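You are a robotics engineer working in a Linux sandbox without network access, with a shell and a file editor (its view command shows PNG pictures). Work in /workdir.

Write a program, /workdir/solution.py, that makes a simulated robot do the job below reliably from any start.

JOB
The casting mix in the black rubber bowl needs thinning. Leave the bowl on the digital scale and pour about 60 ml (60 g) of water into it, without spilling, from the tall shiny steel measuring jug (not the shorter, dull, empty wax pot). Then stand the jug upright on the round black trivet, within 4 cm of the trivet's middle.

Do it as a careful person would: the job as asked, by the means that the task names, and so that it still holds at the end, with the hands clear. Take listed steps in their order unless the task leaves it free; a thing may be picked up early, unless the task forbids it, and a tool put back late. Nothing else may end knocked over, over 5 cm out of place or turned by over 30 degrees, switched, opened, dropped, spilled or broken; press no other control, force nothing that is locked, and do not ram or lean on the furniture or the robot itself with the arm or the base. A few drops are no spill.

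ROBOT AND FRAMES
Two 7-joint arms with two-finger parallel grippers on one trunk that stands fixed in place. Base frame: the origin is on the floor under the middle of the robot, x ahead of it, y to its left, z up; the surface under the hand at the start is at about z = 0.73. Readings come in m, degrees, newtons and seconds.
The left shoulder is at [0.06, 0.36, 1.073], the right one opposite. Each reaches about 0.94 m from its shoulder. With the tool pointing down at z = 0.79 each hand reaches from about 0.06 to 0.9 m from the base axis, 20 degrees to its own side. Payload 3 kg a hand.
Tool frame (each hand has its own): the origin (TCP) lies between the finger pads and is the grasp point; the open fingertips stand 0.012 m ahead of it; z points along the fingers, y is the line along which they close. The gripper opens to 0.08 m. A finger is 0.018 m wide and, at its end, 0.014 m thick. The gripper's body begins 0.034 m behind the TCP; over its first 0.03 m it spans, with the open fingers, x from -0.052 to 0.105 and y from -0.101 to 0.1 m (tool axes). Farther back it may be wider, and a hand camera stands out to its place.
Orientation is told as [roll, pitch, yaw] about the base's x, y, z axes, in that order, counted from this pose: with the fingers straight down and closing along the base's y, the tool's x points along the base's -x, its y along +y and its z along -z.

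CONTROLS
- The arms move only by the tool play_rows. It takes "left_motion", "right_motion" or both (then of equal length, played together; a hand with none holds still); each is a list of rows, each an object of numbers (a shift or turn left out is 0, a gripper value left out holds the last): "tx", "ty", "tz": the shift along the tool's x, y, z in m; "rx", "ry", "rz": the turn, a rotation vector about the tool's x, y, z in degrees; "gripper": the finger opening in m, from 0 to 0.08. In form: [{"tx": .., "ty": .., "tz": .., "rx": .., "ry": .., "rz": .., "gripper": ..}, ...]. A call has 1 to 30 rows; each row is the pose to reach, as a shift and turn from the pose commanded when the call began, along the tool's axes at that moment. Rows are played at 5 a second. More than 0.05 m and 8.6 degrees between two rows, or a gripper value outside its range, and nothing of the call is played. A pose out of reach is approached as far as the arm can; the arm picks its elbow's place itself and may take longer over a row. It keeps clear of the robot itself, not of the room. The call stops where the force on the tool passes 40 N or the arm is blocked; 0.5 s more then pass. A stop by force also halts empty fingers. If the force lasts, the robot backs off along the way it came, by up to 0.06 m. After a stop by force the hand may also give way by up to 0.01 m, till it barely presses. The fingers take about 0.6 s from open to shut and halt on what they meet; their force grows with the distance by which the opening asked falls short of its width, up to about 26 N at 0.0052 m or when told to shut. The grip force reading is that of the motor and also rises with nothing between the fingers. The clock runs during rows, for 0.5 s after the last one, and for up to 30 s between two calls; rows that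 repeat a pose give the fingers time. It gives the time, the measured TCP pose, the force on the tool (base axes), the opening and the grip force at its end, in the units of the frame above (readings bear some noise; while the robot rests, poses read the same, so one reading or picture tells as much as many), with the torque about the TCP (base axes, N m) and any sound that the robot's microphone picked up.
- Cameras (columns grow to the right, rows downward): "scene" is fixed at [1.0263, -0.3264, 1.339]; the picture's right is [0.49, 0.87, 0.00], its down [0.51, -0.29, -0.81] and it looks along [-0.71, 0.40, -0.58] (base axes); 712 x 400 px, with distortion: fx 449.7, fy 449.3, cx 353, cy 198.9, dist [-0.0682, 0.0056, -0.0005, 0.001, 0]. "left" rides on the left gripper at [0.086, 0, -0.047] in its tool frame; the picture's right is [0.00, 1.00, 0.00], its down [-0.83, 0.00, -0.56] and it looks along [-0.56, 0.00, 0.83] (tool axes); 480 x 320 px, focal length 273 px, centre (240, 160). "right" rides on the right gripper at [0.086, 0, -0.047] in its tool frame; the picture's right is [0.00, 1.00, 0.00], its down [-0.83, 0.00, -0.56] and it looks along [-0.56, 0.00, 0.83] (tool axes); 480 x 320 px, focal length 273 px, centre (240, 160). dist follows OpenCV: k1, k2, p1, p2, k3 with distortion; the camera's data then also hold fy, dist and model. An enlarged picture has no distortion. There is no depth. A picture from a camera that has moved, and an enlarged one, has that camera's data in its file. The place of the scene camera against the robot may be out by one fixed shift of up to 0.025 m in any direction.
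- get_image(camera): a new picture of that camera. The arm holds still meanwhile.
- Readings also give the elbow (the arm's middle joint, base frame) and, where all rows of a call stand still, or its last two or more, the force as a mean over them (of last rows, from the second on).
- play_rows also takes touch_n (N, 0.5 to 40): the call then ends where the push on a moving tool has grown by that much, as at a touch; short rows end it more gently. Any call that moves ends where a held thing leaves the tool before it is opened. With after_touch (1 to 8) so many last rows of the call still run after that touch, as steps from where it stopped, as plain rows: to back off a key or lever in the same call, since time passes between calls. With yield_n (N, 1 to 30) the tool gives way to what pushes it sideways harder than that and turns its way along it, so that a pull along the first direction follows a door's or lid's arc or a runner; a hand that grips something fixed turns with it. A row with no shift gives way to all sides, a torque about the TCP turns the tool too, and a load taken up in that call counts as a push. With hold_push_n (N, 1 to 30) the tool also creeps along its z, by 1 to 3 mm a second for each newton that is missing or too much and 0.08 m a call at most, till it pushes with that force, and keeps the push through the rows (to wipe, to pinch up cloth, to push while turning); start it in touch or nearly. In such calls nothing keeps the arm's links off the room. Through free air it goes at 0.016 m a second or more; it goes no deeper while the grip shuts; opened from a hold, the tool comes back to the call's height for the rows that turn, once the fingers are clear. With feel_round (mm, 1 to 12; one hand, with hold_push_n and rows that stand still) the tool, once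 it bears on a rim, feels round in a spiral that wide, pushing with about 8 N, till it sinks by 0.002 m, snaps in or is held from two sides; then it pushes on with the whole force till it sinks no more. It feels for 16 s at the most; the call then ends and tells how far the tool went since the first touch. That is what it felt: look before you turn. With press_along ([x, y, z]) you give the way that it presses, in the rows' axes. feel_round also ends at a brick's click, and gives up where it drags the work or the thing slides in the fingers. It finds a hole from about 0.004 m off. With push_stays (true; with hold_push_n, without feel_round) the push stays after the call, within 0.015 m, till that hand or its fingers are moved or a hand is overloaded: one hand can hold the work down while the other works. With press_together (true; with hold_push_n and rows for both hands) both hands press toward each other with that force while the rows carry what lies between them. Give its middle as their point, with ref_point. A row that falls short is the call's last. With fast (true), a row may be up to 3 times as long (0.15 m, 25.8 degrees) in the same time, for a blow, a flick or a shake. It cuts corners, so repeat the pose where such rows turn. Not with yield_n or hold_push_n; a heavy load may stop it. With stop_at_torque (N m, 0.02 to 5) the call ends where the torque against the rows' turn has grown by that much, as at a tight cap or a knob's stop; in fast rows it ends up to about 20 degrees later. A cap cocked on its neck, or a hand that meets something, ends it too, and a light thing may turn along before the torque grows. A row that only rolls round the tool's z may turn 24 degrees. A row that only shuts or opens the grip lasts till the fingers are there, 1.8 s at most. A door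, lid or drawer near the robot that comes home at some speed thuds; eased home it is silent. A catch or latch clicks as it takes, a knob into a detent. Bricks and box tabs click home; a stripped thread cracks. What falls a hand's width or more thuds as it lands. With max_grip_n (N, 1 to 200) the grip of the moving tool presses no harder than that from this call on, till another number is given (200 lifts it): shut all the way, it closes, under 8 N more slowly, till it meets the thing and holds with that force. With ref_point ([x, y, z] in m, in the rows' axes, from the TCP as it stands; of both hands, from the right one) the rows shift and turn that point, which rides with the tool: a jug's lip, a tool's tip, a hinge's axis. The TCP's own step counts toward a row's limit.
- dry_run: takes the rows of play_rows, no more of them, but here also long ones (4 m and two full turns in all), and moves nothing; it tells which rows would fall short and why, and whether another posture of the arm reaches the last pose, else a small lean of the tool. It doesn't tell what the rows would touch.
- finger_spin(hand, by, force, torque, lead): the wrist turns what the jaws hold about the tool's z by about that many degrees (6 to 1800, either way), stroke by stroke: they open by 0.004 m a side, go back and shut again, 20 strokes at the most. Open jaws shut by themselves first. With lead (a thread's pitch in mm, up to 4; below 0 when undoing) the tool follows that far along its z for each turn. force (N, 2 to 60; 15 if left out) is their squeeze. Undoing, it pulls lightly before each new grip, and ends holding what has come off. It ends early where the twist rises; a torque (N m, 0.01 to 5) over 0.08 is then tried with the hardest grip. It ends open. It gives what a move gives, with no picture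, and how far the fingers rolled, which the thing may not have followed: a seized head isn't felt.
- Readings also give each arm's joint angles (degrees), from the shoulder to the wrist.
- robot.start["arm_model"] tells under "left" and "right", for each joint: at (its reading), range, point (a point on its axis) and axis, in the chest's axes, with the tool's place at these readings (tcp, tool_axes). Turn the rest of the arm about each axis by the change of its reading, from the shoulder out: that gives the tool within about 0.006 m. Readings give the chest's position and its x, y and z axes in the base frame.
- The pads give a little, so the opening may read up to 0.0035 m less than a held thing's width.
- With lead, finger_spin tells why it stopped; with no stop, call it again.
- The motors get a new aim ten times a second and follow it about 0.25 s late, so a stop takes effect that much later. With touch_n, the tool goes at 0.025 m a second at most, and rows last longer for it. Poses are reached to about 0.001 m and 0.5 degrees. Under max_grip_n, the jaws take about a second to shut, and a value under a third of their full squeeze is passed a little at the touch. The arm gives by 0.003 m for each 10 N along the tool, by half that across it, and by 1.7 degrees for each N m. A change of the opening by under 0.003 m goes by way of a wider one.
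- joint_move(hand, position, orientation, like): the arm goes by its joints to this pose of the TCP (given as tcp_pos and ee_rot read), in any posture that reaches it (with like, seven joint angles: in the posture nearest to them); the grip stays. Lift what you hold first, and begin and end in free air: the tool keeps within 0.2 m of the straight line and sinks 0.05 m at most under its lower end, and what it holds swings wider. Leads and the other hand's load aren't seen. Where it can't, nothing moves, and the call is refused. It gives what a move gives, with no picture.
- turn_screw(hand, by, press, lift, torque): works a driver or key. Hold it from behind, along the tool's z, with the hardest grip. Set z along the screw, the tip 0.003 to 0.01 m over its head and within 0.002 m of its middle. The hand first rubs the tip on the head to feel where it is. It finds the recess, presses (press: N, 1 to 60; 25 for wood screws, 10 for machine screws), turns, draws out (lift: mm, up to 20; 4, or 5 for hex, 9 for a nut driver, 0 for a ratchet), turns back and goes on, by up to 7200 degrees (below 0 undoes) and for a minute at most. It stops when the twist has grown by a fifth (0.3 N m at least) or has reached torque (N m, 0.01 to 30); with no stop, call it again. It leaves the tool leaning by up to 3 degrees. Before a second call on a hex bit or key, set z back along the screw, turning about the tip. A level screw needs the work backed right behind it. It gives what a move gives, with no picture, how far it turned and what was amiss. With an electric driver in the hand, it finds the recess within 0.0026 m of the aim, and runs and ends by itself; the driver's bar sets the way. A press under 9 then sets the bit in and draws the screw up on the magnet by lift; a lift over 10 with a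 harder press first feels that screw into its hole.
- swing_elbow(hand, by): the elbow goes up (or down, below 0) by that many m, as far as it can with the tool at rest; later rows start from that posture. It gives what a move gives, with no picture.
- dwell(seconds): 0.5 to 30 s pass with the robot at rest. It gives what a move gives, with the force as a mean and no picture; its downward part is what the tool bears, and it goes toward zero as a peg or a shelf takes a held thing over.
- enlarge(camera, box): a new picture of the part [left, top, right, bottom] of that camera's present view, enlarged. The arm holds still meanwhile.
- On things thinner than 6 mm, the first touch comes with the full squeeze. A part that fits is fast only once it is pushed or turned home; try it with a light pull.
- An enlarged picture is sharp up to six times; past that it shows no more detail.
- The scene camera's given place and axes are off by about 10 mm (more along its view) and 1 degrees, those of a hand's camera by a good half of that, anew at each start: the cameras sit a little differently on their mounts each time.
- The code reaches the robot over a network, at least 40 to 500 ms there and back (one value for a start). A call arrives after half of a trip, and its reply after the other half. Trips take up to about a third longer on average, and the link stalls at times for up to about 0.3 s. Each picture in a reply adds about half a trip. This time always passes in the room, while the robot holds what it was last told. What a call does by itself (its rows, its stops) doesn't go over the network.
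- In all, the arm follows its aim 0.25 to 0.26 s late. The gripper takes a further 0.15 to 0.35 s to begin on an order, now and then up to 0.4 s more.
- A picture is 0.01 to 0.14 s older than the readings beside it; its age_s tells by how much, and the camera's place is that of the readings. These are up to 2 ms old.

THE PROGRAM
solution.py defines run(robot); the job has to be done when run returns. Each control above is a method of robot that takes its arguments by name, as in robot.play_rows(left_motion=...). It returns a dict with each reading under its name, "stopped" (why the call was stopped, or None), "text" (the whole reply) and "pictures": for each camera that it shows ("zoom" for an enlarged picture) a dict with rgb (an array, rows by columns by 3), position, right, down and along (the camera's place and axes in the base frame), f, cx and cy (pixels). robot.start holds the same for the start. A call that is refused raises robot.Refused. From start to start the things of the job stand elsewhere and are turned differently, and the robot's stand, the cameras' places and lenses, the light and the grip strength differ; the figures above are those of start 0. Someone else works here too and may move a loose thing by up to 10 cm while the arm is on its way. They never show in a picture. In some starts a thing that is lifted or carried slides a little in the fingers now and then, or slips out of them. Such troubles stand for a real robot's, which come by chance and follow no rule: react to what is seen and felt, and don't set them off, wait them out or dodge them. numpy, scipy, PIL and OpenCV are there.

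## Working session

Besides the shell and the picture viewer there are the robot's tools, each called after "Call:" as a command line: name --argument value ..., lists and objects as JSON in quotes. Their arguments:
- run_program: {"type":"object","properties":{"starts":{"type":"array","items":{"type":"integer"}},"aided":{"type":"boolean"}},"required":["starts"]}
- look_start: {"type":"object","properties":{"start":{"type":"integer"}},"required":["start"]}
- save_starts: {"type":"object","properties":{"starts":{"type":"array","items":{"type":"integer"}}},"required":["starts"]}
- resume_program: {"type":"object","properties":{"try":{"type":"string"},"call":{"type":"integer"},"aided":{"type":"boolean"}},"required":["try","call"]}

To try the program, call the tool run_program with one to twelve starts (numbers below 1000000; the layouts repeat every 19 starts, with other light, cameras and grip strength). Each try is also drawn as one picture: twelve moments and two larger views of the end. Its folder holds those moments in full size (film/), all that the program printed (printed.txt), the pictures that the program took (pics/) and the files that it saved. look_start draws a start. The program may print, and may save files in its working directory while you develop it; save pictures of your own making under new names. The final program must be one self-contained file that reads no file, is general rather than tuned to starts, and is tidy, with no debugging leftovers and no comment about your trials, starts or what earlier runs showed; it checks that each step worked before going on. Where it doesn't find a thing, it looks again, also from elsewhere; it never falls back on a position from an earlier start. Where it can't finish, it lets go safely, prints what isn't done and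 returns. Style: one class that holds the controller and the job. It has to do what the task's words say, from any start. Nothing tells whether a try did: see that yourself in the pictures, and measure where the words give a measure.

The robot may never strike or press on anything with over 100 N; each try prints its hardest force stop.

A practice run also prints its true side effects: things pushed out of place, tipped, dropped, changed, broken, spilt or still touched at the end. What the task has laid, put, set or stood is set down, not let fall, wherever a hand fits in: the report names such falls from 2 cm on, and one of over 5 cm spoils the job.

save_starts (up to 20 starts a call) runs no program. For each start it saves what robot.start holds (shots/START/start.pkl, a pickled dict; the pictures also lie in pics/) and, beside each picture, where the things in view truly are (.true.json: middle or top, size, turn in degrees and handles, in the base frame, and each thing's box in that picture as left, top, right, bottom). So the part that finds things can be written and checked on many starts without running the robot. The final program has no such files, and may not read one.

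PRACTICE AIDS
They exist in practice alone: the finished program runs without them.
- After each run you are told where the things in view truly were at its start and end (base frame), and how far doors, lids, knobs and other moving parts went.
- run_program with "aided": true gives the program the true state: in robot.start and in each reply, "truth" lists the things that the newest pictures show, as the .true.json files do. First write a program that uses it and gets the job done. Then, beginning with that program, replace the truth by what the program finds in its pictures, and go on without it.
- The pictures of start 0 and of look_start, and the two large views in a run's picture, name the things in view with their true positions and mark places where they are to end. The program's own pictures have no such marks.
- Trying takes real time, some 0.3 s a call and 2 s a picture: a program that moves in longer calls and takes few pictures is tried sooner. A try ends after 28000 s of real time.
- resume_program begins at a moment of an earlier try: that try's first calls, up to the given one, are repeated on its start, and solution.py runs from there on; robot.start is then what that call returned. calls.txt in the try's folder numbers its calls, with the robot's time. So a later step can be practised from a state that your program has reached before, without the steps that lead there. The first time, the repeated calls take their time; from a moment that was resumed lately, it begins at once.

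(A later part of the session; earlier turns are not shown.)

Call:
run_program --starts '[10,11,12]' --aided true

```text
start 10: the program ran to its end; ended at 177 s after 94 calls; force stops 0; side effects: none; picture: runs/008_start10/film.png
truly, at the start (base frame, m): steel measuring jug middle [0.681, 0.095, 0.799], turned 170.0 degrees; rubber mixing bowl middle [0.728, -0.054, 0.803], turned 92.0 degrees; trivet top [0.473, 0.158, 0.744], turned 93.0 degrees; yellow jar lid middle [0.52, 0.415, 0.812], turned 65.0 degrees; red jar lid middle [0.615, 0.38, 0.812], turned 70.0 degrees; blue jar lid middle [0.42, 0.46, 0.812], turned 75.0 degrees; ribbed scale mat middle [0.726, -0.054, 0.758], turned 92.0 degrees; orange jar lid middle [0.625, 0.47, 0.812], turned 82.0 degrees; green jar lid middle [0.53, 0.505, 0.812], turned 90.0 degrees; wax pellet jar middle [0.52, 0.415, 0.773], turned 65.0 degrees; wax pellet jar middle [0.615, 0.38, 0.773], turned 70.0 degrees; digital scale middle [0.755, -0.053, 0.743], turned 92.0 degrees; unit button middle [0.819, -0.098, 0.751], slid to -0.0 (shut 0.0, open 0.001); yellow pigment cap middle [0.83, -0.365, 0.825], turned 100.0 degrees; wax pellet jar middle [0.42, 0.46, 0.773], turned 75.0 degrees; red pigment cap middle [0.745, -0.415, 0.825], turned 125.0 degrees
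truly, at the end (base frame, m): steel measuring jug middle [0.465, 0.169, 0.813], turned 135.0 degrees; rubber mixing bowl middle [0.728, -0.054, 0.803], turned 92.0 degrees; pail handle middle [0.436, -0.633, 0.849], turned to 122.0 degrees (shut 122.0, open 0.0); purple jar lid middle [0.43, 0.55, 0.812], turned 80.0 degrees; blue jar lid middle [0.42, 0.46, 0.812], turned 75.0 degrees; green jar lid middle [0.53, 0.505, 0.812], turned 90.0 degrees; powder pail middle [0.5, -0.61, 0.825], turned 110.0 degrees; yellow jar lid middle [0.52, 0.415, 0.812], turned 65.0 degrees; wax pellet jar middle [0.43, 0.55, 0.773], turned 80.0 degrees; wax pellet jar middle [0.42, 0.46, 0.773], turned 75.0 degrees; orange jar lid middle [0.625, 0.47, 0.812], turned 82.0 degrees; wax pouring pot middle [0.607, 0.7, 0.848], turned 55.0 degrees; wax pellet jar middle [0.53, 0.505, 0.773], turned 90.0 degrees; red jar lid middle [0.615, 0.38, 0.812], turned 70.0 degrees; wax pellet jar middle [0.52, 0.415, 0.773], turned 65.0 degrees
truly, parts that move: unit button slides from 0 (shut) to 1 (open) mm: -0 at the start, -0 to -0 on the way, -0 at the end; tare button slides from 0 (shut) to 1 (open) mm: -0 at the start, -0 to -0 on the way, -0 at the end; timer button slides from 0 (shut) to 1 (open) mm: -0 at the start, -0 to -0 on the way, -0 at the end; power button slides from 0 (shut) to 1 (open) mm: -0 at the start, -0 to -0 on the way, -0 at the end; pail handle turns from 122 (shut) to 0 (open) degrees: 122 at the start, 122 to 122 on the way, 122 at the end
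The scale shows 59.9 g of water added.

start 11: the program ran to its end; ended at 248 s after 145 calls; force stops 0; side effects: none; picture: runs/008_start11/film.png
truly, at the start (base frame, m): steel measuring jug middle [0.662, 0.096, 0.799], turned 96.0 degrees; rubber mixing bowl middle [0.728, -0.154, 0.803], turned 92.0 degrees; trivet top [0.401, -0.036, 0.744], turned -5.0 degrees; red jar lid middle [0.615, 0.28, 0.812], turned 70.0 degrees; yellow jar lid middle [0.52, 0.315, 0.812], turned 65.0 degrees; orange jar lid middle [0.625, 0.37, 0.812], turned 82.0 degrees; blue jar lid middle [0.42, 0.36, 0.812], turned 75.0 degrees; wax pellet jar middle [0.615, 0.28, 0.773], turned 70.0 degrees; wax pellet jar middle [0.52, 0.315, 0.773], turned 65.0 degrees; green jar lid middle [0.53, 0.405, 0.812], turned 90.0 degrees; stirring stick middle [0.778, 0.181, 0.804], turned -81.0 degrees; stirring stick middle [0.779, 0.195, 0.804], turned -110.0 degrees; stirring stick middle [0.783, 0.168, 0.804], turned -52.0 degrees; stirring stick middle [0.788, 0.207, 0.804], turned -142.0 degrees; stirring stick middle [0.795, 0.16, 0.804], turned -22.0 degrees; stirring stick middle [0.801, 0.213, 0.804], turned -172.0 degrees
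truly, at the end (base frame, m): steel measuring jug middle [0.394, -0.023, 0.813], turned 127.0 degrees; rubber mixing bowl middle [0.728, -0.154, 0.803], turned 92.0 degrees; purple jar lid middle [0.43, 0.45, 0.812], turned 80.0 degrees; pail handle middle [0.436, -0.733, 0.849], turned to 122.0 degrees (shut 122.0, open 0.0); wax pouring pot middle [0.607, 0.6, 0.848], turned 55.0 degrees; blue jar lid middle [0.42, 0.36, 0.812], turned 75.0 degrees; green jar lid middle [0.53, 0.405, 0.812], turned 90.0 degrees; wax melter plug middle [0.409, 0.725, 0.822], turned 90.0 degrees; powder pail middle [0.5, -0.71, 0.825], turned 110.0 degrees; wax pellet jar middle [0.43, 0.45, 0.773], turned 80.0 degrees; yellow jar lid middle [0.52, 0.315, 0.812], turned 65.0 degrees; wax pellet jar middle [0.42, 0.36, 0.773], turned 75.0 degrees; wax pellet jar middle [0.53, 0.405, 0.773], turned 90.0 degrees; orange jar lid middle [0.625, 0.37, 0.812], turned 82.0 degrees
truly, parts that move: tare button slides from 0 (shut) to 1 (open) mm: -0 at the start, -0 to -0 on the way, -0 at the end; unit button slides from 0 (shut) to 1 (open) mm: -0 at the start, -0 to -0 on the way, -0 at the end; power button slides from 0 (shut) to 1 (open) mm: -0 at the start, -0 to -0 on the way, -0 at the end; timer button slides from 0 (shut) to 1 (open) mm: -0 at the start, -0 to -0 on the way, -0 at the end; pail handle turns from 122 (shut) to 0 (open) degrees: 122 at the start, 122 to 122 on the way, 122 at the end
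The scale shows 59.4 g of water added.

start 12: the program ran to its end; ended at 165 s after 99 calls; force stops 0; side effects: none; picture: runs/008_start12/film.png
truly, at the start (base frame, m): steel measuring jug middle [0.618, 0.066, 0.799], turned 93.0 degrees; rubber mixing bowl middle [0.728, -0.154, 0.803], turned 92.0 degrees; trivet top [0.415, 0.022, 0.744], turned 17.0 degrees; ribbed scale mat middle [0.726, -0.154, 0.758], turned 92.0 degrees; red jar lid middle [0.615, 0.28, 0.812], turned 70.0 degrees; digital scale middle [0.755, -0.153, 0.743], turned 92.0 degrees; unit button middle [0.819, -0.198, 0.751], slid to -0.0 (shut 0.0, open 0.001); stirring stick middle [0.778, 0.181, 0.804], turned -81.0 degrees; stirring stick middle [0.779, 0.195, 0.804], turned -110.0 degrees; yellow jar lid middle [0.52, 0.315, 0.812], turned 65.0 degrees; stirring stick middle [0.783, 0.168, 0.804], turned -52.0 degrees; red pigment cap middle [0.745, -0.515, 0.825], turned 125.0 degrees; stirring stick middle [0.788, 0.207, 0.804], turned -142.0 degrees; yellow pigment cap middle [0.83, -0.465, 0.825], turned 100.0 degrees; orange jar lid middle [0.625, 0.37, 0.812], turned 82.0 degrees; stirring stick middle [0.795, 0.16, 0.804], turned -22.0 degrees
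truly, at the end (base frame, m): steel measuring jug middle [0.407, 0.034, 0.813], turned 127.0 degrees; rubber mixing bowl middle [0.728, -0.154, 0.803], turned 92.0 degrees; purple jar lid middle [0.43, 0.45, 0.812], turned 80.0 degrees; wax pouring pot middle [0.607, 0.6, 0.848], turned 55.0 degrees; pail handle middle [0.436, -0.733, 0.849], turned to 122.0 degrees (shut 122.0, open 0.0); blue jar lid middle [0.42, 0.36, 0.812], turned 75.0 degrees; green jar lid middle [0.53, 0.405, 0.812], turned 90.0 degrees; wax melter plug middle [0.409, 0.725, 0.822], turned 90.0 degrees; wax pellet jar middle [0.43, 0.45, 0.773], turned 80.0 degrees; powder pail middle [0.5, -0.71, 0.825], turned 110.0 degrees; yellow jar lid middle [0.52, 0.315, 0.812], turned 65.0 degrees; wax pellet jar middle [0.42, 0.36, 0.773], turned 75.0 degrees; wax pellet jar middle [0.53, 0.405, 0.773], turned 90.0 degrees; orange jar lid middle [0.625, 0.37, 0.812], turned 82.0 degrees
truly, parts that move: unit button slides from 0 (shut) to 1 (open) mm: -0 at the start, -0 to -0 on the way, -0 at the end; tare button slides from 0 (shut) to 1 (open) mm: -0 at the start, -0 to -0 on the way, -0 at the end; power button slides from 0 (shut) to 1 (open) mm: -0 at the start, -0 to -0 on the way, -0 at the end; timer button slides from 0 (shut) to 1 (open) mm: -0 at the start, -0 to -0 on the way, -0 at the end; pail handle turns from 122 (shut) to 0 (open) degrees: 122 at the start, 122 to 122 on the way, 122 at the end
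The scale shows 60.4 g of water added.
```

```bash
cd /workdir; ls; ls runs | tail -5; cat runs/008_start10/dev.txt | cut -c1-220 | head -120
```

```text
aided.py
base.py
build.sh
data.py
exp1.py
exp2.py
exp3.py
final.py
mont.py
pics
runs
shots
solution.py
src
start0
t_ba.py
t_cal.py
t_det.py
t_disp.py
t_plan.py
t_vis.py
tools.py
v
006_start9
007_start6
008_start10
008_start11
008_start12
  find bowl right slack 0.11 q0.78 [ 0.732 -0.055  0.846 -0.   ]
  find bowl right slack 0.11 q0.82 [ 0.731 -0.05   0.846 -0.   ]
believe 11 bowl 2 True err [1. 1.] 
find_display True 0
  find bowl left slack 0.03 q0.00 [ 0.731 -0.05   0.846 -0.   ]
  find bowl right slack 0.03 q0.77 [ 0.737 -0.056  0.846  0.   ]
believe 11 bowl 3 True err [1. 1.] 
  find trivet right slack 0.11 q1.00 [ 0.476  0.158  0.737 -0.   ]
  find trivet right slack 0.11 q0.93 [0.475 0.16  0.737 0.   ]
believe 17 trivet 2 True err [2. 1.] 
  find trivet left slack 0.03 q0.97 [ 0.481  0.164  0.737 -0.   ]
  find trivet right slack 0.03 q0.97 [ 0.473  0.16   0.737 -0.   ]
believe 17 trivet 4 True err [2. 1.] 
  find jug right slack 0.11 q0.86 [6.96000e-01 9.20000e-02 8.68000e-01 3.49247e+02]
  find jug right slack 0.11 q0.84 [6.9700e-01 9.2000e-02 8.6800e-01 3.4853e+02]
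believe 25 jug 2 True err [1. 0.] -1
  find jug left slack 0.03 q0.85 [7.00000e-01 9.30000e-02 8.68000e-01 3.51285e+02]
  find jug right slack 0.03 q0.34 [6.84000e-01 7.30000e-02 8.68000e-01 3.46925e+02]
believe 25 jug 3 True err [1. 0.] 0
resting_place 25 40.0 [  0.6094   0.0676   0.76   -45.3683]
plan_hold 25 40.0 ('right', Hold(bearing=0.0, radius=0.067, height=0.107, side=1, opening=0.062, width=0.047), None)
  find jug right slack 0.012 q0.76 [6.97000e-01 9.30000e-02 8.68000e-01 3.49011e+02]
believe 27 jug 4 True err [1. 0.] -1
 rel 30 pick_up/take_hold/set_grip 51.3 [  0. -52.  36.   0.] w 0.0479 22.7 F 0.6 T [0.139 0.016 0.01 ] roll 0.0 z 0.8355
lift 32 56.4 8.57 lever miss [-2.  2.]
resting_place 32 56.4 [  0.6094   0.0676   0.76   -45.3683]
STOP 35 pour/rest_and_mend_hold/rest/touch_down stopped in row 13 (right hand): the force on the tool changed by as much as was asked; the commanded pose now 
touch_down 37 66.3 -0.0014
  find bowl left slack 0.02 q0.90 [ 0.73  -0.055  0.846 -0.   ]
 rel 43 pour/watch_scale/weigh 72.9 [  0. -52.  36.   0.] w 0.0475 22.8 F -3.5 T [ 0.516 -0.048  0.   ] roll 0.0 z 0.8355
weigh 44 72.9 247.6 tilt 5.0
lift 46 78.2 8.48 lever miss [-0.  5.]
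 rel 49 pour/tip 85.3 [  1. -52.  37.  -1.] w 0.0475 22.2 F -8.1 T [ 0.332 -0.02   0.02 ] roll 23.6 z 0.9314
 rel 50 pour/tip 89.9 [  1. -53.  35.  -3.] w 0.0471 21.4 F -8.2 T [ 0.113  0.001 -0.03 ] roll 46.1 z 0.9707
 rel 51 pour/tip 93.3 [  0. -53.  35.  -3.] w 0.0471 21.0 F -8.7 T [ 0.035 -0.007 -0.05 ] roll 51.0 z 0.9766
 rel 52 pour/tip 96.5 [  0. -53.  35.  -3.] w 0.0471 21.1 F -8.3 T [ 0.064 -0.021 -0.01 ] roll 46.2 z 0.9726
 rel 54 pour/weigh 98.2 [  0. -53.  35.  -3.] w 0.0471 20.3 F -8.7 T [0.127 0.015 0.   ] roll 46.2 z 0.9725
weigh 55 98.2 252.8 tilt 51.11
 rel 56 pour/tip 102.3 [  1. -53.  35.  -3.] w 0.0471 20.9 F -8.4 T [ 0.014 -0.014  0.   ] roll 53.3 z 0.9797
 rel 57 pour/tip 105.7 [  0. -53.  35.  -4.] w 0.0471 20.3 F -7.5 T [0.028 0.028 0.03 ] roll 48.5 z 0.974
 rel 59 pour/weigh 107.5 [  0. -53.  35.  -4.] w 0.0471 21.3 F -8.7 T [0.049 0.021 0.03 ] roll 48.5 z 0.974
weigh 60 107.5 280.7 tilt 53.11
 rel 61 pour/tip 111.3 [  1. -53.  35.  -3.] w 0.0471 21.0 F -9.0 T [ 0.021 -0.007  0.01 ] roll 53.9 z 0.9795
 rel 62 pour/tip 114.7 [  1. -53.  35.  -3.] w 0.0471 20.9 F -8.3 T [0.035 0.007 0.04 ] roll 49.2 z 0.9743
 rel 64 pour/weigh 116.4 [  1. -53.  35.  -3.] w 0.0471 20.5 F -8.2 T [ 0.014  0.014 -0.02 ] roll 49.2 z 0.9743
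weigh 65 116.4 297.0 tilt 53.79
 rel 66 pour/tip 120.3 [  0. -54.  35.  -3.] w 0.0471 21.2 F -8.2 T [-0.014 -0.014  0.04 ] roll 53.9 z 0.98
 rel 67 pour/tip 123.5 [  0. -53.  35.  -3.] w 0.0471 21.4 F -7.8 T [ 0.064 -0.007  0.   ] roll 48.9 z 0.974
 rel 69 pour/weigh 125.4 [  0. -53.  35.  -3.] w 0.0471 21.2 F -8.2 T [ 0.057 -0.014  0.   ] roll 48.8 z 0.9741
weigh 70 125.4 303.1 tilt 53.68
 rel 71 pour/tip 129.2 [  0. -53.  35.  -3.] w 0.0471 21.1 F -7.8 T [-0.028 -0.014  0.01 ] roll 53.7 z 0.9794
 rel 72 pour/tip 132.4 [  0. -53.  35.  -3.] w 0.0471 20.9 F -7.1 T [ 0.057 -0.028  0.03 ] roll 48.7 z 0.9733
 rel 74 pour/weigh 134.1 [  0. -53.  35.  -3.] w 0.0471 20.6 F -7.3 T [0.056 0.043 0.   ] roll 48.7 z 0.9733
weigh 75 134.1 307.5 tilt 53.58
 rel 76 pour/tip 138.0 [ -0. -53.  35.  -3.] w 0.0471 20.9 F -8.0 T [ 0.318 -0.018  0.03 ] roll 23.7 z 0.9314
 rel 77 pour/tip 141.3 [  1. -53.  35.   3.] w 0.0471 20.3 F -7.1 T [ 0.509 -0.01  -0.04 ] roll 0.4 z 0.8656
resting_place 78 142.5 [  0.6094   0.0676   0.76   -45.3683]
STOP 80 pour/rest_and_mend_hold/rest/touch_down stopped in row 13 (right hand): the force on the tool changed by as much as was asked; the commanded pose now 
touch_down 82 149.3 -0.0009
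lift 85 157.8 7.93 lever miss [-0. -1.]
  find trivet right slack 0.11 q0.66 [ 0.475  0.161  0.737 -0.   ]
STOP 88 stand_on_trivet/touch_down stopped in row 8 (right hand): the force on the tool changed by as much as was asked; the commanded pose now l
touch_down 90 166.8 -0.0005
  find jug right slack 0.03 q0.85 [  0.477   0.158   0.882 -46.124]
```

```bash
cd /workdir; cat src/head.py src/motion.py
```

```text
"""Pour 60 g of water from the steel jug into the bowl on the scale, then stand the jug on the trivet.

Poses are [x, y, z, roll, pitch, yaw] in the base frame (m, degrees), with the yaw unwrapped so that
it also tells which way round the wrist turns. A jug pose is [x, y, z, heading]: the middle of its
foot and the direction of its spout.
"""
from collections import namedtuple
from types import SimpleNamespace

import cv2
import numpy as np
from scipy.optimize import least_squares
from scipy.spatial.transform import Rotation

WANTED_G, CLOSE_ENOUGH_G = 60.0, 1.5
TABLE_Z = 0.73

# Sizes of the things (m).
JUG_HEIGHT, JUG_RIM_R, JUG_FOOT_R, JUG_TIP_R = 0.138, 0.045, 0.054, 0.063
BOWL_R, BOWL_Z = 0.065, TABLE_Z + 0.116
TRIVET_R, TRIVET_Z = 0.071, TABLE_Z + 0.014
DISPLAY_OFFSET, DISPLAY_Z = 0.099, TABLE_Z + 0.020

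# The jug's weight (N) when its water reaches the spout at this tilt (degrees), and the grams that a degree more lets out.
BRIM_WEIGHT, BRIM_TILT, GRAMS_PER_DEGREE = 8.5, 50.0, 19.0

UP = np.array([0.0, 0.0, 1.0])
TOOL_DOWN = np.diag([-1.0, 1.0, -1.0])
CAMERA_AT = np.array([0.086, 0.0, -0.047])
CAMERA_DIP = 55.67
HANDS = {"left": 1, "right": -1}
REACH = 0.76
CARRY_Z = TABLE_Z + 0.030
HOVER = 0.13

# A hold from above, closing along a radius of the jug: where on the jug (bearing from the handle,
# radius, height), which way round the hand is (side), the opening to come down with, the width held.
Hold = namedtuple("Hold", "bearing radius height side opening width")


def handle_hold(side):
    """One finger inside the rear wall, one behind the handle's bar: takes the jug's tipping moment."""
    return Hold(0.0, 0.067, 0.107, side, 0.062, 0.047)


def rim_hold(bearing, side):
    """A pinch of the wall, good for shifting the jug where its handle can't be got at."""
    return Hold(bearing, 0.0455, 0.112, side, 0.026, 0.004)


def turn(roll, pitch, yaw):
    return Rotation.from_euler("xyz", [roll, pitch, yaw], degrees=True).as_matrix()


def heading(degrees):
    angle = np.radians(degrees)
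    return np.stack([np.cos(angle), np.sin(angle), np.zeros_like(angle)], -1)


def bearing_of(vector):
    return float(np.degrees(np.arctan2(vector[1], vector[0])))


def wrap(degrees):
    return (degrees + 180.0) % 360.0 - 180.0


def apart(a, b):
    return float(np.hypot(a[0] - b[0], a[1] - b[1]))


def raised(pose, height):
    return np.r_[pose[:2], pose[2] + height, pose[3:]]


def between(a, b, step, angle):
    """Poses from a (left out) to b, at most step metres and angle degrees apart."""
    a, b = np.asarray(a, float), np.asarray(b, float)
    count = int(max(1, np.ceil(np.linalg.norm((b - a)[:3]) / step), np.ceil(np.linalg.norm((b - a)[3:]) / angle)))
    return [a + (b - a) * k / count for k in range(1, count + 1)]


class Setback(Exception):
    """A step went wrong in a way that a fresh look and a fresh hold can mend; doubt names what else may have moved."""

    def __init__(self, reason, doubt=None):
        super().__init__(reason)
        self.doubt = doubt


class GiveUp(Exception):
    """The job can't be finished safely."""


class ThinTheMix:
    def __init__(self, robot):
        self.robot = robot
        self.state = robot.start
        self.aim = {hand: self.measured(hand, 0.0) for hand in HANDS}
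        chest = np.array(robot.start["chest position"], float)
        self.shoulder, self.yaw_middle, self.yaw_span = {}, {}, {}
        for hand in HANDS:
            model = robot.start["arm_model"][hand]
            self.shoulder[hand] = chest + model["point"][0]
            low, high = model["range"][6]
            self.yaw_middle[hand] = np.sign(model["axis"][6][2]) * (low + high) / 2
            self.yaw_span[hand] = (high - low) / 2
        self.pourer, self.watcher = "right", "left"
        self.mount = {hand: np.zeros(6) for hand in HANDS}
        self.overview, self.sightings = [], []
        self.bowl = self.trivet = self.display = self.jug = self.clutter = None
        self.near_edge = np.inf
        self.holder = self.hold = self.weight = None
        self.tilt = 0.0
        self.display_box = self.first_reading = None
        self.poured = 0.0
        self.jug_on_trivet = False

    # ------------------------------------------------------------------ moving the arms

    def measured(self, hand, yaw_near):
        pose = np.r_[self.state[hand + "_tcp_pos"], self.state[hand + "_ee_rot"]].astype(float)
        pose[5] = yaw_near + wrap(pose[5] - yaw_near)
        return pose

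    def rows(self, hand, poses, grip=None):
        origin = self.aim[hand]
        axes = turn(*origin[3:]) @ TOOL_DOWN
        rows = []
        for pose in poses:
            shift = axes.T @ (pose[:3] - origin[:3])
            spin = Rotation.from_matrix(axes.T @ turn(*pose[3:]) @ TOOL_DOWN).as_rotvec(degrees=True)
            row = dict(zip(("tx", "ty", "tz", "rx", "ry", "rz"), map(float, [*shift, *spin])))
            if grip is not None:
                row["gripper"] = float(grip)
            rows.append(row)
        return rows

    def play(self, paths, grip=None, **options):
        """Plays a list of poses for each hand named; tells whether all of them got to their ends."""
        count = max(len(path) for path in paths.values())
        paths = {hand: list(path) + [path[-1]] * (count - len(path)) for hand, path in paths.items()}
        size = int(np.ceil(count / np.ceil(count / 24)))
        for first in range(0, count, size):
            parts = {hand: path[first:first + size] for hand, path in paths.items()}
            motions = {hand + "_motion": self.rows(hand, part, grip) for hand, part in parts.items()}
            self.state = self.robot.play_rows(**motions, **options)
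            arrived = not self.state["stopped"]
            for hand, part in parts.items():
                here = self.measured(hand, part[len(part) // 2][5])
                miss = here - part[-1]
                short = np.linalg.norm(miss[:3]) > 0.006 or np.abs(miss[3:]).max() > 2.5
                if short or self.state["stopped"]:
                    self.aim[hand] = here
                else:
                    self.aim[hand] = part[-1] if hand == self.holder else part[-1] + miss / 2
                arrived = arrived and not short
            if not arrived:
                return False
        return True

    def move(self, hand, pose, step=0.04, angle=7.0, **options):
        return self.play({hand: between(self.aim[hand], pose, step, angle)}, **options)

    def set_grip(self, hand, opening):
        self.play({hand: [self.aim[hand]] * 4}, grip=opening)
        return self.state[hand + "_gripper_width"]

    def reaches(self, hand, poses):
        path, last = [], self.aim[hand]
        for pose in poses:
            path += between(last, pose, 2.0, 120.0)
            last = pose
        try:
            reply = self.robot.dry_run(**{hand + "_motion": self.rows(hand, path)})
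        except self.robot.Refused:
            return False
        return "fall short" not in reply["text"]

    def wrist_room(self, hand, pose):
        """Degrees by which a downward tool at this pose stays inside the last joint's range."""
        return self.yaw_span[hand] - abs(pose[5] - bearing_of(pose[:3] - self.shoulder[hand]) - self.yaw_middle[hand])

    def at_ease(self, hand, pose):
        return self.wrist_room(hand, pose) > 12 and 0.3 < apart(pose, self.shoulder[hand]) < REACH

    def load(self, hand, seconds):
        """The weight (N) that the hand bears."""
        self.state = self.robot.dwell(seconds=seconds)
        return -self.state[hand + "_mean force"][2]

    @staticmethod
    def viewpoint(target, bearing, dip, distance):
        """The tool pose whose camera looks at the target along this bearing, dip degrees below level."""
        angles = np.array([0.0, dip - CAMERA_DIP, bearing])
        along = turn(0, dip, bearing)[:, 0]
        return np.r_[np.asarray(target)[:3] - distance * along - turn(*angles) @ TOOL_DOWN @ CAMERA_AT, angles]

    def park(self, hand):
        pose = np.r_[self.shoulder[hand] + [0.36, 0.16 * HANDS[hand], 0.11], 0.0, 0.0, 0.0]
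        if np.linalg.norm((self.aim[hand] - pose)[:3]) > 0.02:
            self.move(hand, pose)

    # ------------------------------------------------------------------ planning the jug's way

    @staticmethod
    def tool_pose(jug, hold, tilt=0.0):
        point = hold.radius * heading(180.0 + hold.bearing) + hold.height * UP
        yaw = jug[3] + hold.bearing + 90.0 * hold.side
        return np.r_[jug[:3] + turn(0, tilt, jug[3]) @ point, hold.side * tilt, 0.0, yaw]

    def wound(self, hand, jug, hold):
        """The same jug pose, its heading wound to where the wrist can follow."""
        options = [jug + [0, 0, 0, 360.0 * k] for k in range(-2, 3)]
        return max(options, key=lambda option: self.wrist_room(hand, self.tool_pose(option, hold)))

    def room_for(self, points, radius):
        """How far discs round these points stay from the bowl and the clutter."""
        room = np.linalg.norm(points[:, :2] - self.bowl[:2], axis=1) - BOWL_R
        if len(self.clutter):
            room = np.minimum(room, np.linalg.norm(points[:, None, :2] - self.clutter, axis=2).min(1))
        return room - radius

    def clearance(self, jugs):
        """How far the jug at these poses, close over the table, stays from all that stands there."""
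        jugs = np.atleast_2d(jugs)
        ahead = heading(jugs[:, 3])
        parts = ((0.0, JUG_FOOT_R), (0.045, 0.018), (-0.072, 0.014), (-0.096, 0.014))
        room = np.min([self.room_for(jugs[:, :3] + reach * ahead, radius) for reach, radius in parts], axis=0)
        local = (jugs[:, :3] - self.bowl) @ turn(0, 0, bearing_of(self.display - self.bowl))
        off_scale = np.linalg.norm(np.maximum(np.abs(local[:, :2] - [0.027, 0.0]) - [0.095, 0.063], 0), axis=1)
        return np.minimum(room, off_scale - JUG_FOOT_R)

    def route(self, hand, hold, start, goal):
        """The best way for the jug, straight or by one point in between, as (cost, corner poses)."""
        routes = [[start, goal]]
        middle = (start + goal) / 2
        for dx in np.arange(-0.12, 0.121, 0.04):
            for dy in np.arange(-0.16, 0.161, 0.04):
                x, y = middle[0] + dx, middle[1] + dy
                if x > min(start[0], goal[0]) - 0.045:
                    routes.append([start, np.r_[x, y, start[2:]], np.r_[x, y, goal[2:]], goal])
                    routes.append([start, np.r_[x, y, middle[2:]], goal])
        needed = min(0.008, self.clearance([start, goal]).min() - 0.002)
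        best = (np.inf, None)
        for corners in routes:
            legs = list(zip(corners, corners[1:]))
            cost = sum(apart(a, b) for a, b in legs) + 0.02 * len(legs)
            if cost >= best[0]:
                continue
            path = np.array([start] + [pose for a, b in legs for pose in between(a, b, 0.015, 10.0)])
            room = self.clearance(path).min()
            over_trivet = np.mean(np.linalg.norm(path[:, :2] - self.trivet[:2], axis=1) < TRIVET_R + JUG_FOOT_R)
            cost += 12.0 * max(0.0, 0.03 - room) + 0.3 * over_trivet
            if room >= needed and cost < best[0] and all(self.at_ease(hand, self.tool_pose(p, hold)) for p in path[::2]):
                best = (cost, corners)
        return best

    def pour_pose(self, facing, tilt):
        """The jug pose at this tilt: the spout comes in over the bowl as the body swings clear of its rim."""
        stages = [0, 20, 40, 50, 75]
        back = np.interp(tilt, stages, [0.092, 0.056, 0.027, 0.021, 0.018])
        over = np.interp(tilt, stages, [0.050, 0.062, 0.058, 0.050, 0.034])
        tip = self.bowl - back * heading(facing) + over * UP
        return np.r_[tip - turn(0, tilt, facing) @ [JUG_TIP_R, 0.0, JUG_HEIGHT], facing]

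    def pouring_place(self):
        """Where the jug waits, upright, before it tips: beside the bowl, with the hand free to roll over."""
        hold = handle_hold(-HANDS[self.pourer])
        outward = bearing_of(self.bowl - self.shoulder[self.pourer])
        places = []
        for swing in (70, 55, 85, 40):
            facing = outward + swing * HANDS[self.pourer]
            place = np.r_[self.bowl[:2] - 0.17 * heading(facing)[:2], CARRY_Z, facing]
            places.append(self.wound(self.pourer, place, hold))
        for place in places:
            if self.clearance(place)[0] > 0.008 and self.at_ease(self.pourer, self.tool_pose(place, hold)):
                return place
        raise GiveUp("there is no room to pour beside the bowl")

    def resting_place(self, near, hand, hold, shunned=()):
        """The nearest pose to this one where the jug could be lowered on to free table."""
        spots = level_grid(near, 16, 16, 0.01).reshape(-1, 3)
        places = np.c_[spots[:, :2], np.full(len(spots), CARRY_Z), np.full(len(spots), near[3])]
        free = (self.clearance(places) > 0.015) & (places[:, 0] > self.near_edge + JUG_FOOT_R - 0.001)
        for middle in (self.trivet, *shunned):
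            free &= np.linalg.norm(places[:, :2] - middle[:2], axis=1) > (TRIVET_R + JUG_FOOT_R + 0.012 if middle is self.trivet else 0.08)
        for place in sorted(places[free], key=lambda place: apart(place, near)):
            if self.at_ease(hand, self.tool_pose(place, hold)):
                return place
        raise GiveUp("there is no free place to set the jug down")

    def can_hold(self, hand, jug, hold):
        pose = self.tool_pose(jug, hold)
        finger = jug[:3] + (hold.radius + hold.opening / 2 + 0.008) * heading(jug[3] + 180.0 + hold.bearing)
        return self.at_ease(hand, pose) and self.room_for(finger[None], 0.013)[0] > 0.0

    def staging_plan(self, hand, hold):
        """Where this hand could put the jug down so that the pouring hand gets its handle, as (cost, goal)."""
        start = self.wound(hand, self.jug, hold)
        best = (np.inf, None)
        if not self.can_hold(hand, start, hold):
            return best
        final_hold = handle_hold(-HANDS[self.pourer])
        place = self.pouring_place()
        goals = []
        for share in (0.0, 0.3, 0.6, 1.0):
            for spin in np.arange(-180, 181, 20):
                goal = np.r_[start[:2] + share * (place[:2] - start[:2]), TABLE_Z, start[3] + spin]
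                later = self.wound(self.pourer, goal, final_hold)
                pose = self.tool_pose(later, final_hold)
                if (self.wrist_room(self.pourer, pose) > 30 and apart(pose, self.shoulder[self.pourer]) < REACH - 0.025
                        and self.at_ease(hand, self.tool_pose(goal, hold)) and self.clearance(goal)[0] > 0.018
                        and apart(goal, self.trivet) > TRIVET_R + JUG_FOOT_R + 0.008):
                    goals.append((apart(start, goal) + 0.002 * abs(spin), goal))
        for effort, goal in sorted(goals, key=lambda entry: entry[0])[:4]:
            cost = effort + self.route(hand, hold, start, goal)[0]
            if cost < best[0]:
                best = (cost, goal)
        return best

    def plan_hold(self):
        """(hand, hold, goal): the pouring hold if that can be had (goal None), else a hold to shift the jug by."""
        hold = handle_hold(-HANDS[self.pourer])
        start = self.wound(self.pourer, self.jug, hold)
        if self.can_hold(self.pourer, start, hold):
            goal = self.trivet_place(start[3]) if self.poured_enough() else self.resting_place(self.pouring_place(), self.pourer, hold)
            if self.route(self.pourer, hold, start, goal)[1] is not None:
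                return self.pourer, hold, None
        for holds in ([handle_hold(side) for side in (1, -1)],
                      [rim_hold(bearing, side) for bearing in (60, -60, 110, -110) for side in (1, -1)]):
            plans = [(*self.staging_plan(hand, hold), hand, hold) for hand in HANDS for hold in holds]
            cost, goal, hand, hold = min(plans, key=lambda plan: plan[0] + 0.1 * (plan[2] != self.pourer))
            if goal is not None:
                return hand, hold, goal
        raise GiveUp("no hand can get hold of the jug where it stands")

    def trivet_place(self, facing):
        """The jug pose over the trivet that needs least turning from this heading."""
        hold = handle_hold(-HANDS[self.pourer])
        options = [np.r_[self.trivet[:2], CARRY_Z, facing + spin] for spin in sorted(range(-180, 181, 15), key=abs)]
        options = [jug for jug in options if self.at_ease(self.pourer, self.tool_pose(jug, hold))]
        if not options:
            raise GiveUp("the trivet is out of reach")
        return max(options, key=lambda jug: min(self.clearance(jug)[0], 0.02))
```

```bash
cd /workdir; cat src/job.py
```

```text
    # ------------------------------------------------------------------ looking

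    def shoot(self, hand):
        picture = self.robot.get_image(camera=hand)["pictures"][hand]
        return new_shot(picture, hand, self.state[hand + "_gripper_width"], self.mount[hand])

    def survey(self, ahead, aside):
        """Looks down on the table with both hands."""
        poses = {hand: self.viewpoint([ahead, side * aside, RIM_Z["jug"]], 0.0, 85.0, 0.484) for hand, side in HANDS.items()}
        self.play({hand: between(self.aim[hand], pose, 0.04, 7.0) for hand, pose in poses.items()})
        self.overview = [self.shoot(hand) for hand in HANDS]

    def candidates(self, name):
        """Where the overview suggests the thing, the likeliest place first."""
        cell = 0.002
        grid = level_grid([0.53, 0.0, RIM_Z[name]], 190, 260, cell)
        leeway = cv2.getStructuringElement(cv2.MORPH_ELLIPSE, (17, 17))
        score = 0.0
        for shot in self.overview:
            remount(shot, self.mount[shot.hand])
            score = score + cv2.dilate(np.maximum(fit_scores(shot, name, grid, cell, FACINGS[name])[0], 0.0), leeway)
        score = cv2.blur(score, (7, 7))
        if name != "bowl":
            score[np.linalg.norm((grid - self.bowl)[..., :2], axis=2) < 0.1] = 0.0
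        return [grid[at] for at in peaks(score, 2, 25) if score[at] > 0.25]

    def guesses(self, name):
        last_seen = getattr(self, name)
        if last_seen is not None:
            yield last_seen
        elif self.overview:
            yield from self.candidates(name)
        for ahead, aside in ((0.54, 0.17), (0.44, 0.24), (0.62, 0.2)):
            self.survey(ahead, aside)
            yield from self.candidates(name)

    def rim_height(self, name, place):
        on_trivet = name == "jug" and apart(place, self.trivet) < TRIVET_R
        return RIM_Z[name] + (TRIVET_Z - TABLE_Z) * on_trivet

    def look_at(self, hand, target, swing):
        """Brings the hand's camera over the target, swung round from the line of the arm; tells whether it got there."""
        bearing = bearing_of(target - self.shoulder[hand]) + swing
        for dip in (72.0, 60.0, 50.0):
            distance = 0.27 + max(0.0, RIM_Z["jug"] - target[2]) / np.sin(np.radians(dip))
            pose = self.viewpoint(target, bearing, dip, distance)
            if self.reaches(hand, [pose]):
                return self.move(hand, pose)
        return False

    def believe(self, earlier, group):
        """Takes a group of sightings of one thing for true, if they agree; tells whether they do."""
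        result = adjust(earlier[-6:] + [group])
        if result is None:
            return False
        self.sightings = earlier + [group]
        self.mount, rim = result
        if group[0].name == "bowl":
            self.bowl = rim[:3]
        elif group[0].name == "trivet":
            self.trivet = rim[:3]
            self.near_edge = min(self.near_edge, rim[0] - TRIVET_R)
        else:
            self.jug = raised(rim, -JUG_HEIGHT)
            self.near_edge = min(self.near_edge, rim[0] - JUG_FOOT_R)
        return True

    def inspect(self, name, hand, guess):
        """Measures the thing near the guess from two sides; tells whether it is there."""
        self.park(self.watcher if hand == self.pourer else self.pourer)
        previous, shots, blanks = None, [], 0
        for swing in (-40, 60, 10, -70, 85, 35):
            target = np.r_[guess[:2], self.rim_height(name, guess)]
            if blanks == 3 or not self.look_at(hand, target, swing):
                continue
            shots.append(self.shoot(hand))
            if name != "jug" and self.jug is not None:
                hide_jug(shots[-1], self.jug)
            seen = find(shots[-1], name, target, 0.11)
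            if seen.quality < 0.6:
                blanks += 1
                continue
            if previous and self.believe(self.sightings, [previous, seen]) and (name != "bowl" or self.find_display(shots)):
                return True
            previous, guess = seen, seen.rim
        return False

    def locate(self, name, hand):
        first_time = getattr(self, name) is None
        if not any(self.inspect(name, hand, guess) for guess in self.guesses(name)):
            raise GiveUp(f"the {name} can't be found")
        if first_time:
            *earlier, group = self.sightings
            from_afar = [find(shot, name, group[-1].rim, 0.03, [group[-1].rim[3]]) for shot in self.overview]
            self.believe(earlier, [seen for seen in from_afar if seen.quality > 0.75] + group)

    def find_display(self, shots):
        """Finds on which side of the bowl the scale's display glows."""
        bearings = np.arange(-180.0, 180.0, 2.0)
        foot = np.r_[self.bowl[:2], DISPLAY_Z]
        around = foot + (DISPLAY_OFFSET + np.linspace(-0.008, 0.012, 6))[:, None, None] * heading(bearings)
        lit = np.any([sample(shot, green_glow(shot.rgb), around) * sees(shot, around) for shot in shots], axis=(0, 1))
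        if lit.sum() < 4:
            return False
        middle = bearing_of(heading(bearings[lit]).mean(0))
        span = np.clip(wrap(bearings[lit] - middle), -25.0, 25.0)
        self.display = foot + DISPLAY_OFFSET * heading(middle + (span.min() + span.max()) / 2)
        return True

    def map_clutter(self):
        """Notes the coloured jars, bottles and sticks that the jug must keep away from."""
        spots = []
        for shot in self.overview:
            remount(shot, self.mount[shot.hand])
            hide_jug(shot, self.jug)
            coloured = cv2.morphologyEx((shot.colour * shot.in_view > 0.15).astype(np.uint8), cv2.MORPH_OPEN, np.ones((3, 3)))
            points = on_plane(shot, np.argwhere(coloured)[:, ::-1], TABLE_Z + 0.07)[:, :2]
            own_side = points[:, 1] * HANDS[shot.hand] > 0
            spots.append(points[own_side & (np.linalg.norm(points - self.bowl[:2], axis=1) > 0.16)])
        self.clutter = np.unique(np.rint(np.vstack(spots) / 0.01), axis=0) * 0.01

    def jug_from_above(self, hand, slack):
        return find(self.shoot(hand), "jug", raised(self.jug, JUG_HEIGHT), slack, self.jug[3] + np.array([-8.0, 0.0, 8.0]))

    # ------------------------------------------------------------------ handling the jug

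    def pick_up(self, hand, hold):
        if not self.move(hand, raised(self.tool_pose(self.wound(hand, self.jug, hold), hold), HOVER), grip=hold.opening):
            raise Setback("the hand didn't get over the jug")
        seen = self.jug_from_above(hand, 0.012)
        if seen.quality < 0.5 or not self.believe(self.sightings[:-1], self.sightings[-1] + [seen]):
            raise Setback("the jug isn't where it was")
        self.jug = self.wound(hand, self.jug, hold)
        if not self.move(hand, raised(self.tool_pose(self.jug, hold), 0.06), step=0.02):
            raise Setback("the hand didn't get down to the jug")
        self.take_hold(hand, hold)
        self.lift()

    def take_hold(self, hand, hold):
        """Feels down round the jug's wall with the open fingers, and shuts them."""
        pose = self.tool_pose(self.jug, hold)
        self.move(hand, pose, step=0.004, touch_n=3)
        if self.aim[hand][2] > pose[2] + 0.005:
            raise Setback("the fingers met something on their way down")
        self.holder, self.hold = hand, hold
        if abs(self.set_grip(hand, max(0.0, hold.width - 0.009)) - hold.width) > 0.0032:
            raise Setback("the fingers didn't shut on the jug")

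    def lift(self):
        """Raises the jug a little, and checks by its weight and its pull on the wrist that it hangs as meant."""
        self.carry([np.r_[self.jug[:2], max(CARRY_Z, self.jug[2] + 0.016), self.jug[3]]], 0.006)
        self.weight = self.load(self.holder, 2.0)
        lever = np.cross(self.state[self.holder + "_wrist_torque"], UP) / max(self.weight, 1.0)
        if self.weight < 4.0 or apart(self.aim[self.holder][:3] + lever, self.jug) > 0.018:
            raise Setback("the jug doesn't hang in the hand as it should")

    def bear(self, poses):
        """Moves the hand that bears the jug."""
        arrived = self.play({self.holder: poses})
        if "left the tool" in (self.state["stopped"] or "") or self.state[self.holder + "_contact_force"][2] > -3.0:
            raise Setback("the jug no longer hangs in the hand")
        if not arrived:
            raise Setback("the hand was held up on its way")

    def follow_jug(self):
        """Takes the upright jug's pose from where the hand is."""
        tool = self.aim[self.holder]
        level = np.r_[0.0, 0.0, 0.0, tool[5] - self.hold.bearing - 90.0 * self.hold.side]
        self.jug = np.r_[tool[:3] - self.tool_pose(level, self.hold)[:3], level[3]]

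    def carry(self, corners, step=0.012):
        for corner in corners:
            try:
                self.bear([self.tool_pose(pose, self.hold) for pose in between(self.jug, corner, step, 5.0)])
            finally:
                self.follow_jug()

    def carry_to(self, goal):
        corners = self.route(self.holder, self.hold, self.jug, np.r_[goal[:2], CARRY_Z, goal[3]])[1]
        if corners is None:
            raise Setback("there is no free way for the jug")
        self.carry(corners[1:])

    def touch_down(self, ground):
        """Lowers the jug till something takes its weight; gives how much higher than on the ground that was."""
        hand = self.holder
        self.move(hand, raised(self.aim[hand], ground - 0.02 - self.jug[2]), step=0.003, touch_n=4)
        self.follow_jug()
        if not self.state["stopped"]:
            raise Setback("nothing took the jug's weight")
        early = self.jug[2] - ground
        for _ in range(3):
            self.move(hand, raised(self.aim[hand], -0.002))
            if self.load(hand, 0.5) < 0.5 * self.weight:
                break
        self.follow_jug()
        return early

    def rest(self, near):
        """Stands the jug, still held, on free table; gives how far it has slid down in the fingers."""
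        shunned = []
        while True:
            self.carry_to(self.resting_place(near, self.holder, self.hold, shunned))
            early = self.touch_down(TABLE_Z)
            if early < 0.0125 or len(shunned) == 2:
                return early
            shunned.append(self.jug)
            self.lift()

    def rest_and_mend_hold(self, near):
        if self.rest(near) > 0.005:
            hand, self.holder = self.holder, None
            self.set_grip(hand, self.hold.opening)
            self.jug[2] = TABLE_Z
            self.take_hold(hand, self.hold)

    def release(self):
        """Opens the fingers if they are on the jug, and takes any low hand straight up."""
        hand, self.holder = self.holder, None
        if hand and self.state[hand + "_gripper_width"] > max(0.002, self.hold.width - 0.007):
            self.set_grip(hand, self.hold.opening)
        for hand in HANDS:
            rise = TRIVET_Z + 0.107 + HOVER - self.aim[hand][2]
            if rise > 0.02:
                self.move(hand, raised(self.aim[hand], rise), step=0.02)

    def let_go(self):
        """From any state to empty hands, with the jug standing."""
        for _ in range(3):
            try:
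                if self.holder and self.load(self.holder, 0.5) > 5.0:
                    self.tip([0.0], 2.0)
                    self.rest(self.jug)
                break
            except (Setback, GiveUp):
                continue
        if self.holder and self.load(self.holder, 0.5) > 5.0:
            self.move(self.holder, raised(self.aim[self.holder], -0.12), step=0.003, touch_n=6)
        self.tilt = 0.0
        self.release()

    # ------------------------------------------------------------------ pouring

    def weigh(self):
        """The scale's reading once it stands still, or None."""
        last = None
        for _ in range(6):
            picture = self.robot.enlarge(camera=self.watcher, box=self.display_box)["pictures"]["zoom"]
            up = np.array([picture["right"], picture["down"]]) @ ((self.bowl - self.display) * [1, 1, 0])
            face = straighten_display(np.asarray(picture["rgb"], np.uint8), up)
            grams = None if face is None else read_display(face)
            if None not in (grams, last) and abs(grams - last) < 0.25:
                return grams
            last = grams
            self.state = self.robot.dwell(seconds=0.5)
        return None

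    def watch_scale(self):
        """Brings the free hand's camera to where it reads the display, checks on the bowl, and gives the reading."""
        hand = self.watcher
        for swing, dip, distance in ((82, 55, 0.42), (82, 50, 0.45), (77, 48, 0.5), (92, 55, 0.42), (72, 45, 0.55), (65, 45, 0.6)):
            pose = self.viewpoint(self.display, bearing_of(self.display - self.bowl) - swing * HANDS[hand], dip, distance)
            if not (self.reaches(hand, [pose]) and self.move(hand, pose)):
                continue
            shot = self.shoot(hand)
            hide_jug(shot, self.jug)
            if find(shot, "bowl", self.bowl, 0.02).quality < 0.6:
                raise Setback("the bowl isn't where it was", doubt="bowl")
            glow = np.argwhere(green_glow(shot.rgb))[:, ::-1]
            glow = glow[np.linalg.norm(glow - project(shot, self.display), axis=1) < 50]
            if len(glow) < 40:
                continue
            column, row = np.clip(np.median(glow, axis=0), [40, 27], np.array(shot.level.shape[::-1]) - [41, 28]).astype(int).tolist()
            self.display_box = [column - 40, row - 27, column + 40, row + 27]
            grams = self.weigh()
            if grams is not None:
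                return grams
        raise GiveUp("the scale's display can't be read")

    def tip(self, tilts, pace):
        """Tips the jug over the bowl through these tilts, by at most pace degrees a row; a repeated tilt holds for a row."""
        if self.tilt == 0.0 and not any(tilts):
            return
        steps = []
        for last, tilt in zip([self.tilt, *tilts], tilts):
            steps += list(np.linspace(last, tilt, 1 + max(1, int(np.ceil(abs(tilt - last) / pace))))[1:])
        try:
            self.bear([self.tool_pose(self.pour_pose(self.jug[3], tilt), self.hold, tilt) for tilt in steps])
        finally:
            self.tilt = abs(self.aim[self.holder][3])

    def poured_enough(self):
        return self.poured > WANTED_G - CLOSE_ENOUGH_G

    def pour(self):
        """Pours in dashes, each sized by the one before; the scale is read only while no water runs."""
        def backlog(dash):
            return 20.0 * max(dash, 0.0) ** 0.42

        place = self.pouring_place()
        self.rest_and_mend_hold(place)
        reading = self.watch_scale()
        if self.first_reading is None:
            self.first_reading = reading
        self.poured = reading - self.first_reading
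        if not self.poured_enough():
            self.lift()
            self.carry_to(place)
            self.carry([self.pour_pose(place[3], 0.0)], 0.008)
            tilt = BRIM_TILT + (BRIM_WEIGHT - self.weight) / (0.00981 * GRAMS_PER_DEGREE) + (1.0 if self.poured < 20 else -1.5)
            self.tip([tilt - 5.0], 1.2)
            for _ in range(25):
                self.tip([tilt] * 13 + [tilt - 5.0] * 6, 1.25)
                reading = self.weigh()
                if reading is None:
                    raise Setback("the scale's display couldn't be read")
                dash, self.poured = reading - self.first_reading - self.poured, reading - self.first_reading
                if self.poured_enough():
                    break
                wanted = min(0.6 * (WANTED_G - self.poured) + 1.0, 22.0)
                tilt += np.clip((dash + backlog(wanted) - backlog(dash)) / GRAMS_PER_DEGREE, -1.5, 2.0)
                if tilt > 75.0 or dash < -5.0:
                    raise GiveUp("the scale doesn't show the water arriving")
            self.tip([0.0], 2.0)
            self.carry([place], 0.008)
            self.rest_and_mend_hold(place)
        self.park(self.watcher)
        self.lift()

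    # ------------------------------------------------------------------ the job

    def stand_on_trivet(self):
        hand = self.holder
        for _ in range(3):
            self.carry_to(self.trivet_place(self.jug[3]))
            shot = self.shoot(hand)
            hide_jug(shot, self.jug)
            seen = find(shot, "trivet", self.trivet, 0.11)
            if seen.quality < 0.45:
                raise Setback("the trivet isn't where it was", doubt="trivet")
            if apart(seen.rim, self.jug) < 0.015:
                break
            self.trivet = seen.rim[:3]
        if apart(seen.rim, self.jug) > 0.015 or self.touch_down(TRIVET_Z) < -0.007:
            raise Setback("the jug didn't come down on the trivet", doubt="trivet")
        self.release()
        self.jug[2] = TRIVET_Z
        seen = self.jug_from_above(hand, 0.03)
        self.jug_on_trivet = seen.quality > 0.5 and apart(seen.rim, self.trivet) < 0.025

    def work(self, doubt):
        """One go at what is left of the job, from empty hands to empty hands."""
        self.locate("jug", self.pourer)
        if doubt:
            self.locate(doubt, self.pourer)
        if self.clutter is None:
            self.map_clutter()
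        if self.poured_enough() and apart(self.jug, self.trivet) < 0.025:
            self.jug_on_trivet = True
            return
        hand, hold, goal = self.plan_hold()
        if hand != self.pourer:
            self.locate("jug", hand)
        self.pick_up(hand, hold)
        if goal is not None:
            self.rest(goal)
            self.release()
            return
        if not self.poured_enough():
            self.pour()
        if not self.poured_enough():
            raise Setback("too little water has come")
        self.stand_on_trivet()

    def run(self):
        try:
            self.locate("bowl", self.pourer)
            self.locate("trivet", self.pourer)
            doubt = None
            for _ in range(10):
                try:
                    self.work(doubt)
                    doubt = None
                except Setback as setback:
                    print(f"Starting afresh: {setback}.")
                    doubt = setback.doubt
                    self.let_go()
                if self.jug_on_trivet:
                    break
        except (GiveUp, self.robot.Refused) as reason:
            print(f"Stopping: {reason}.")
            self.let_go()
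        for hand in HANDS:
            self.park(hand)
        print(f"The scale shows {self.poured:.1f} g of water added.")
        if abs(self.poured - WANTED_G) > 0.1 * WANTED_G:
            print(f"Not done: pouring about {WANTED_G:.0f} g into the bowl.")
        if not self.jug_on_trivet:
            print("Not done: standing the jug on the trivet.")


def run(robot):
    ThinTheMix(robot).run()
```

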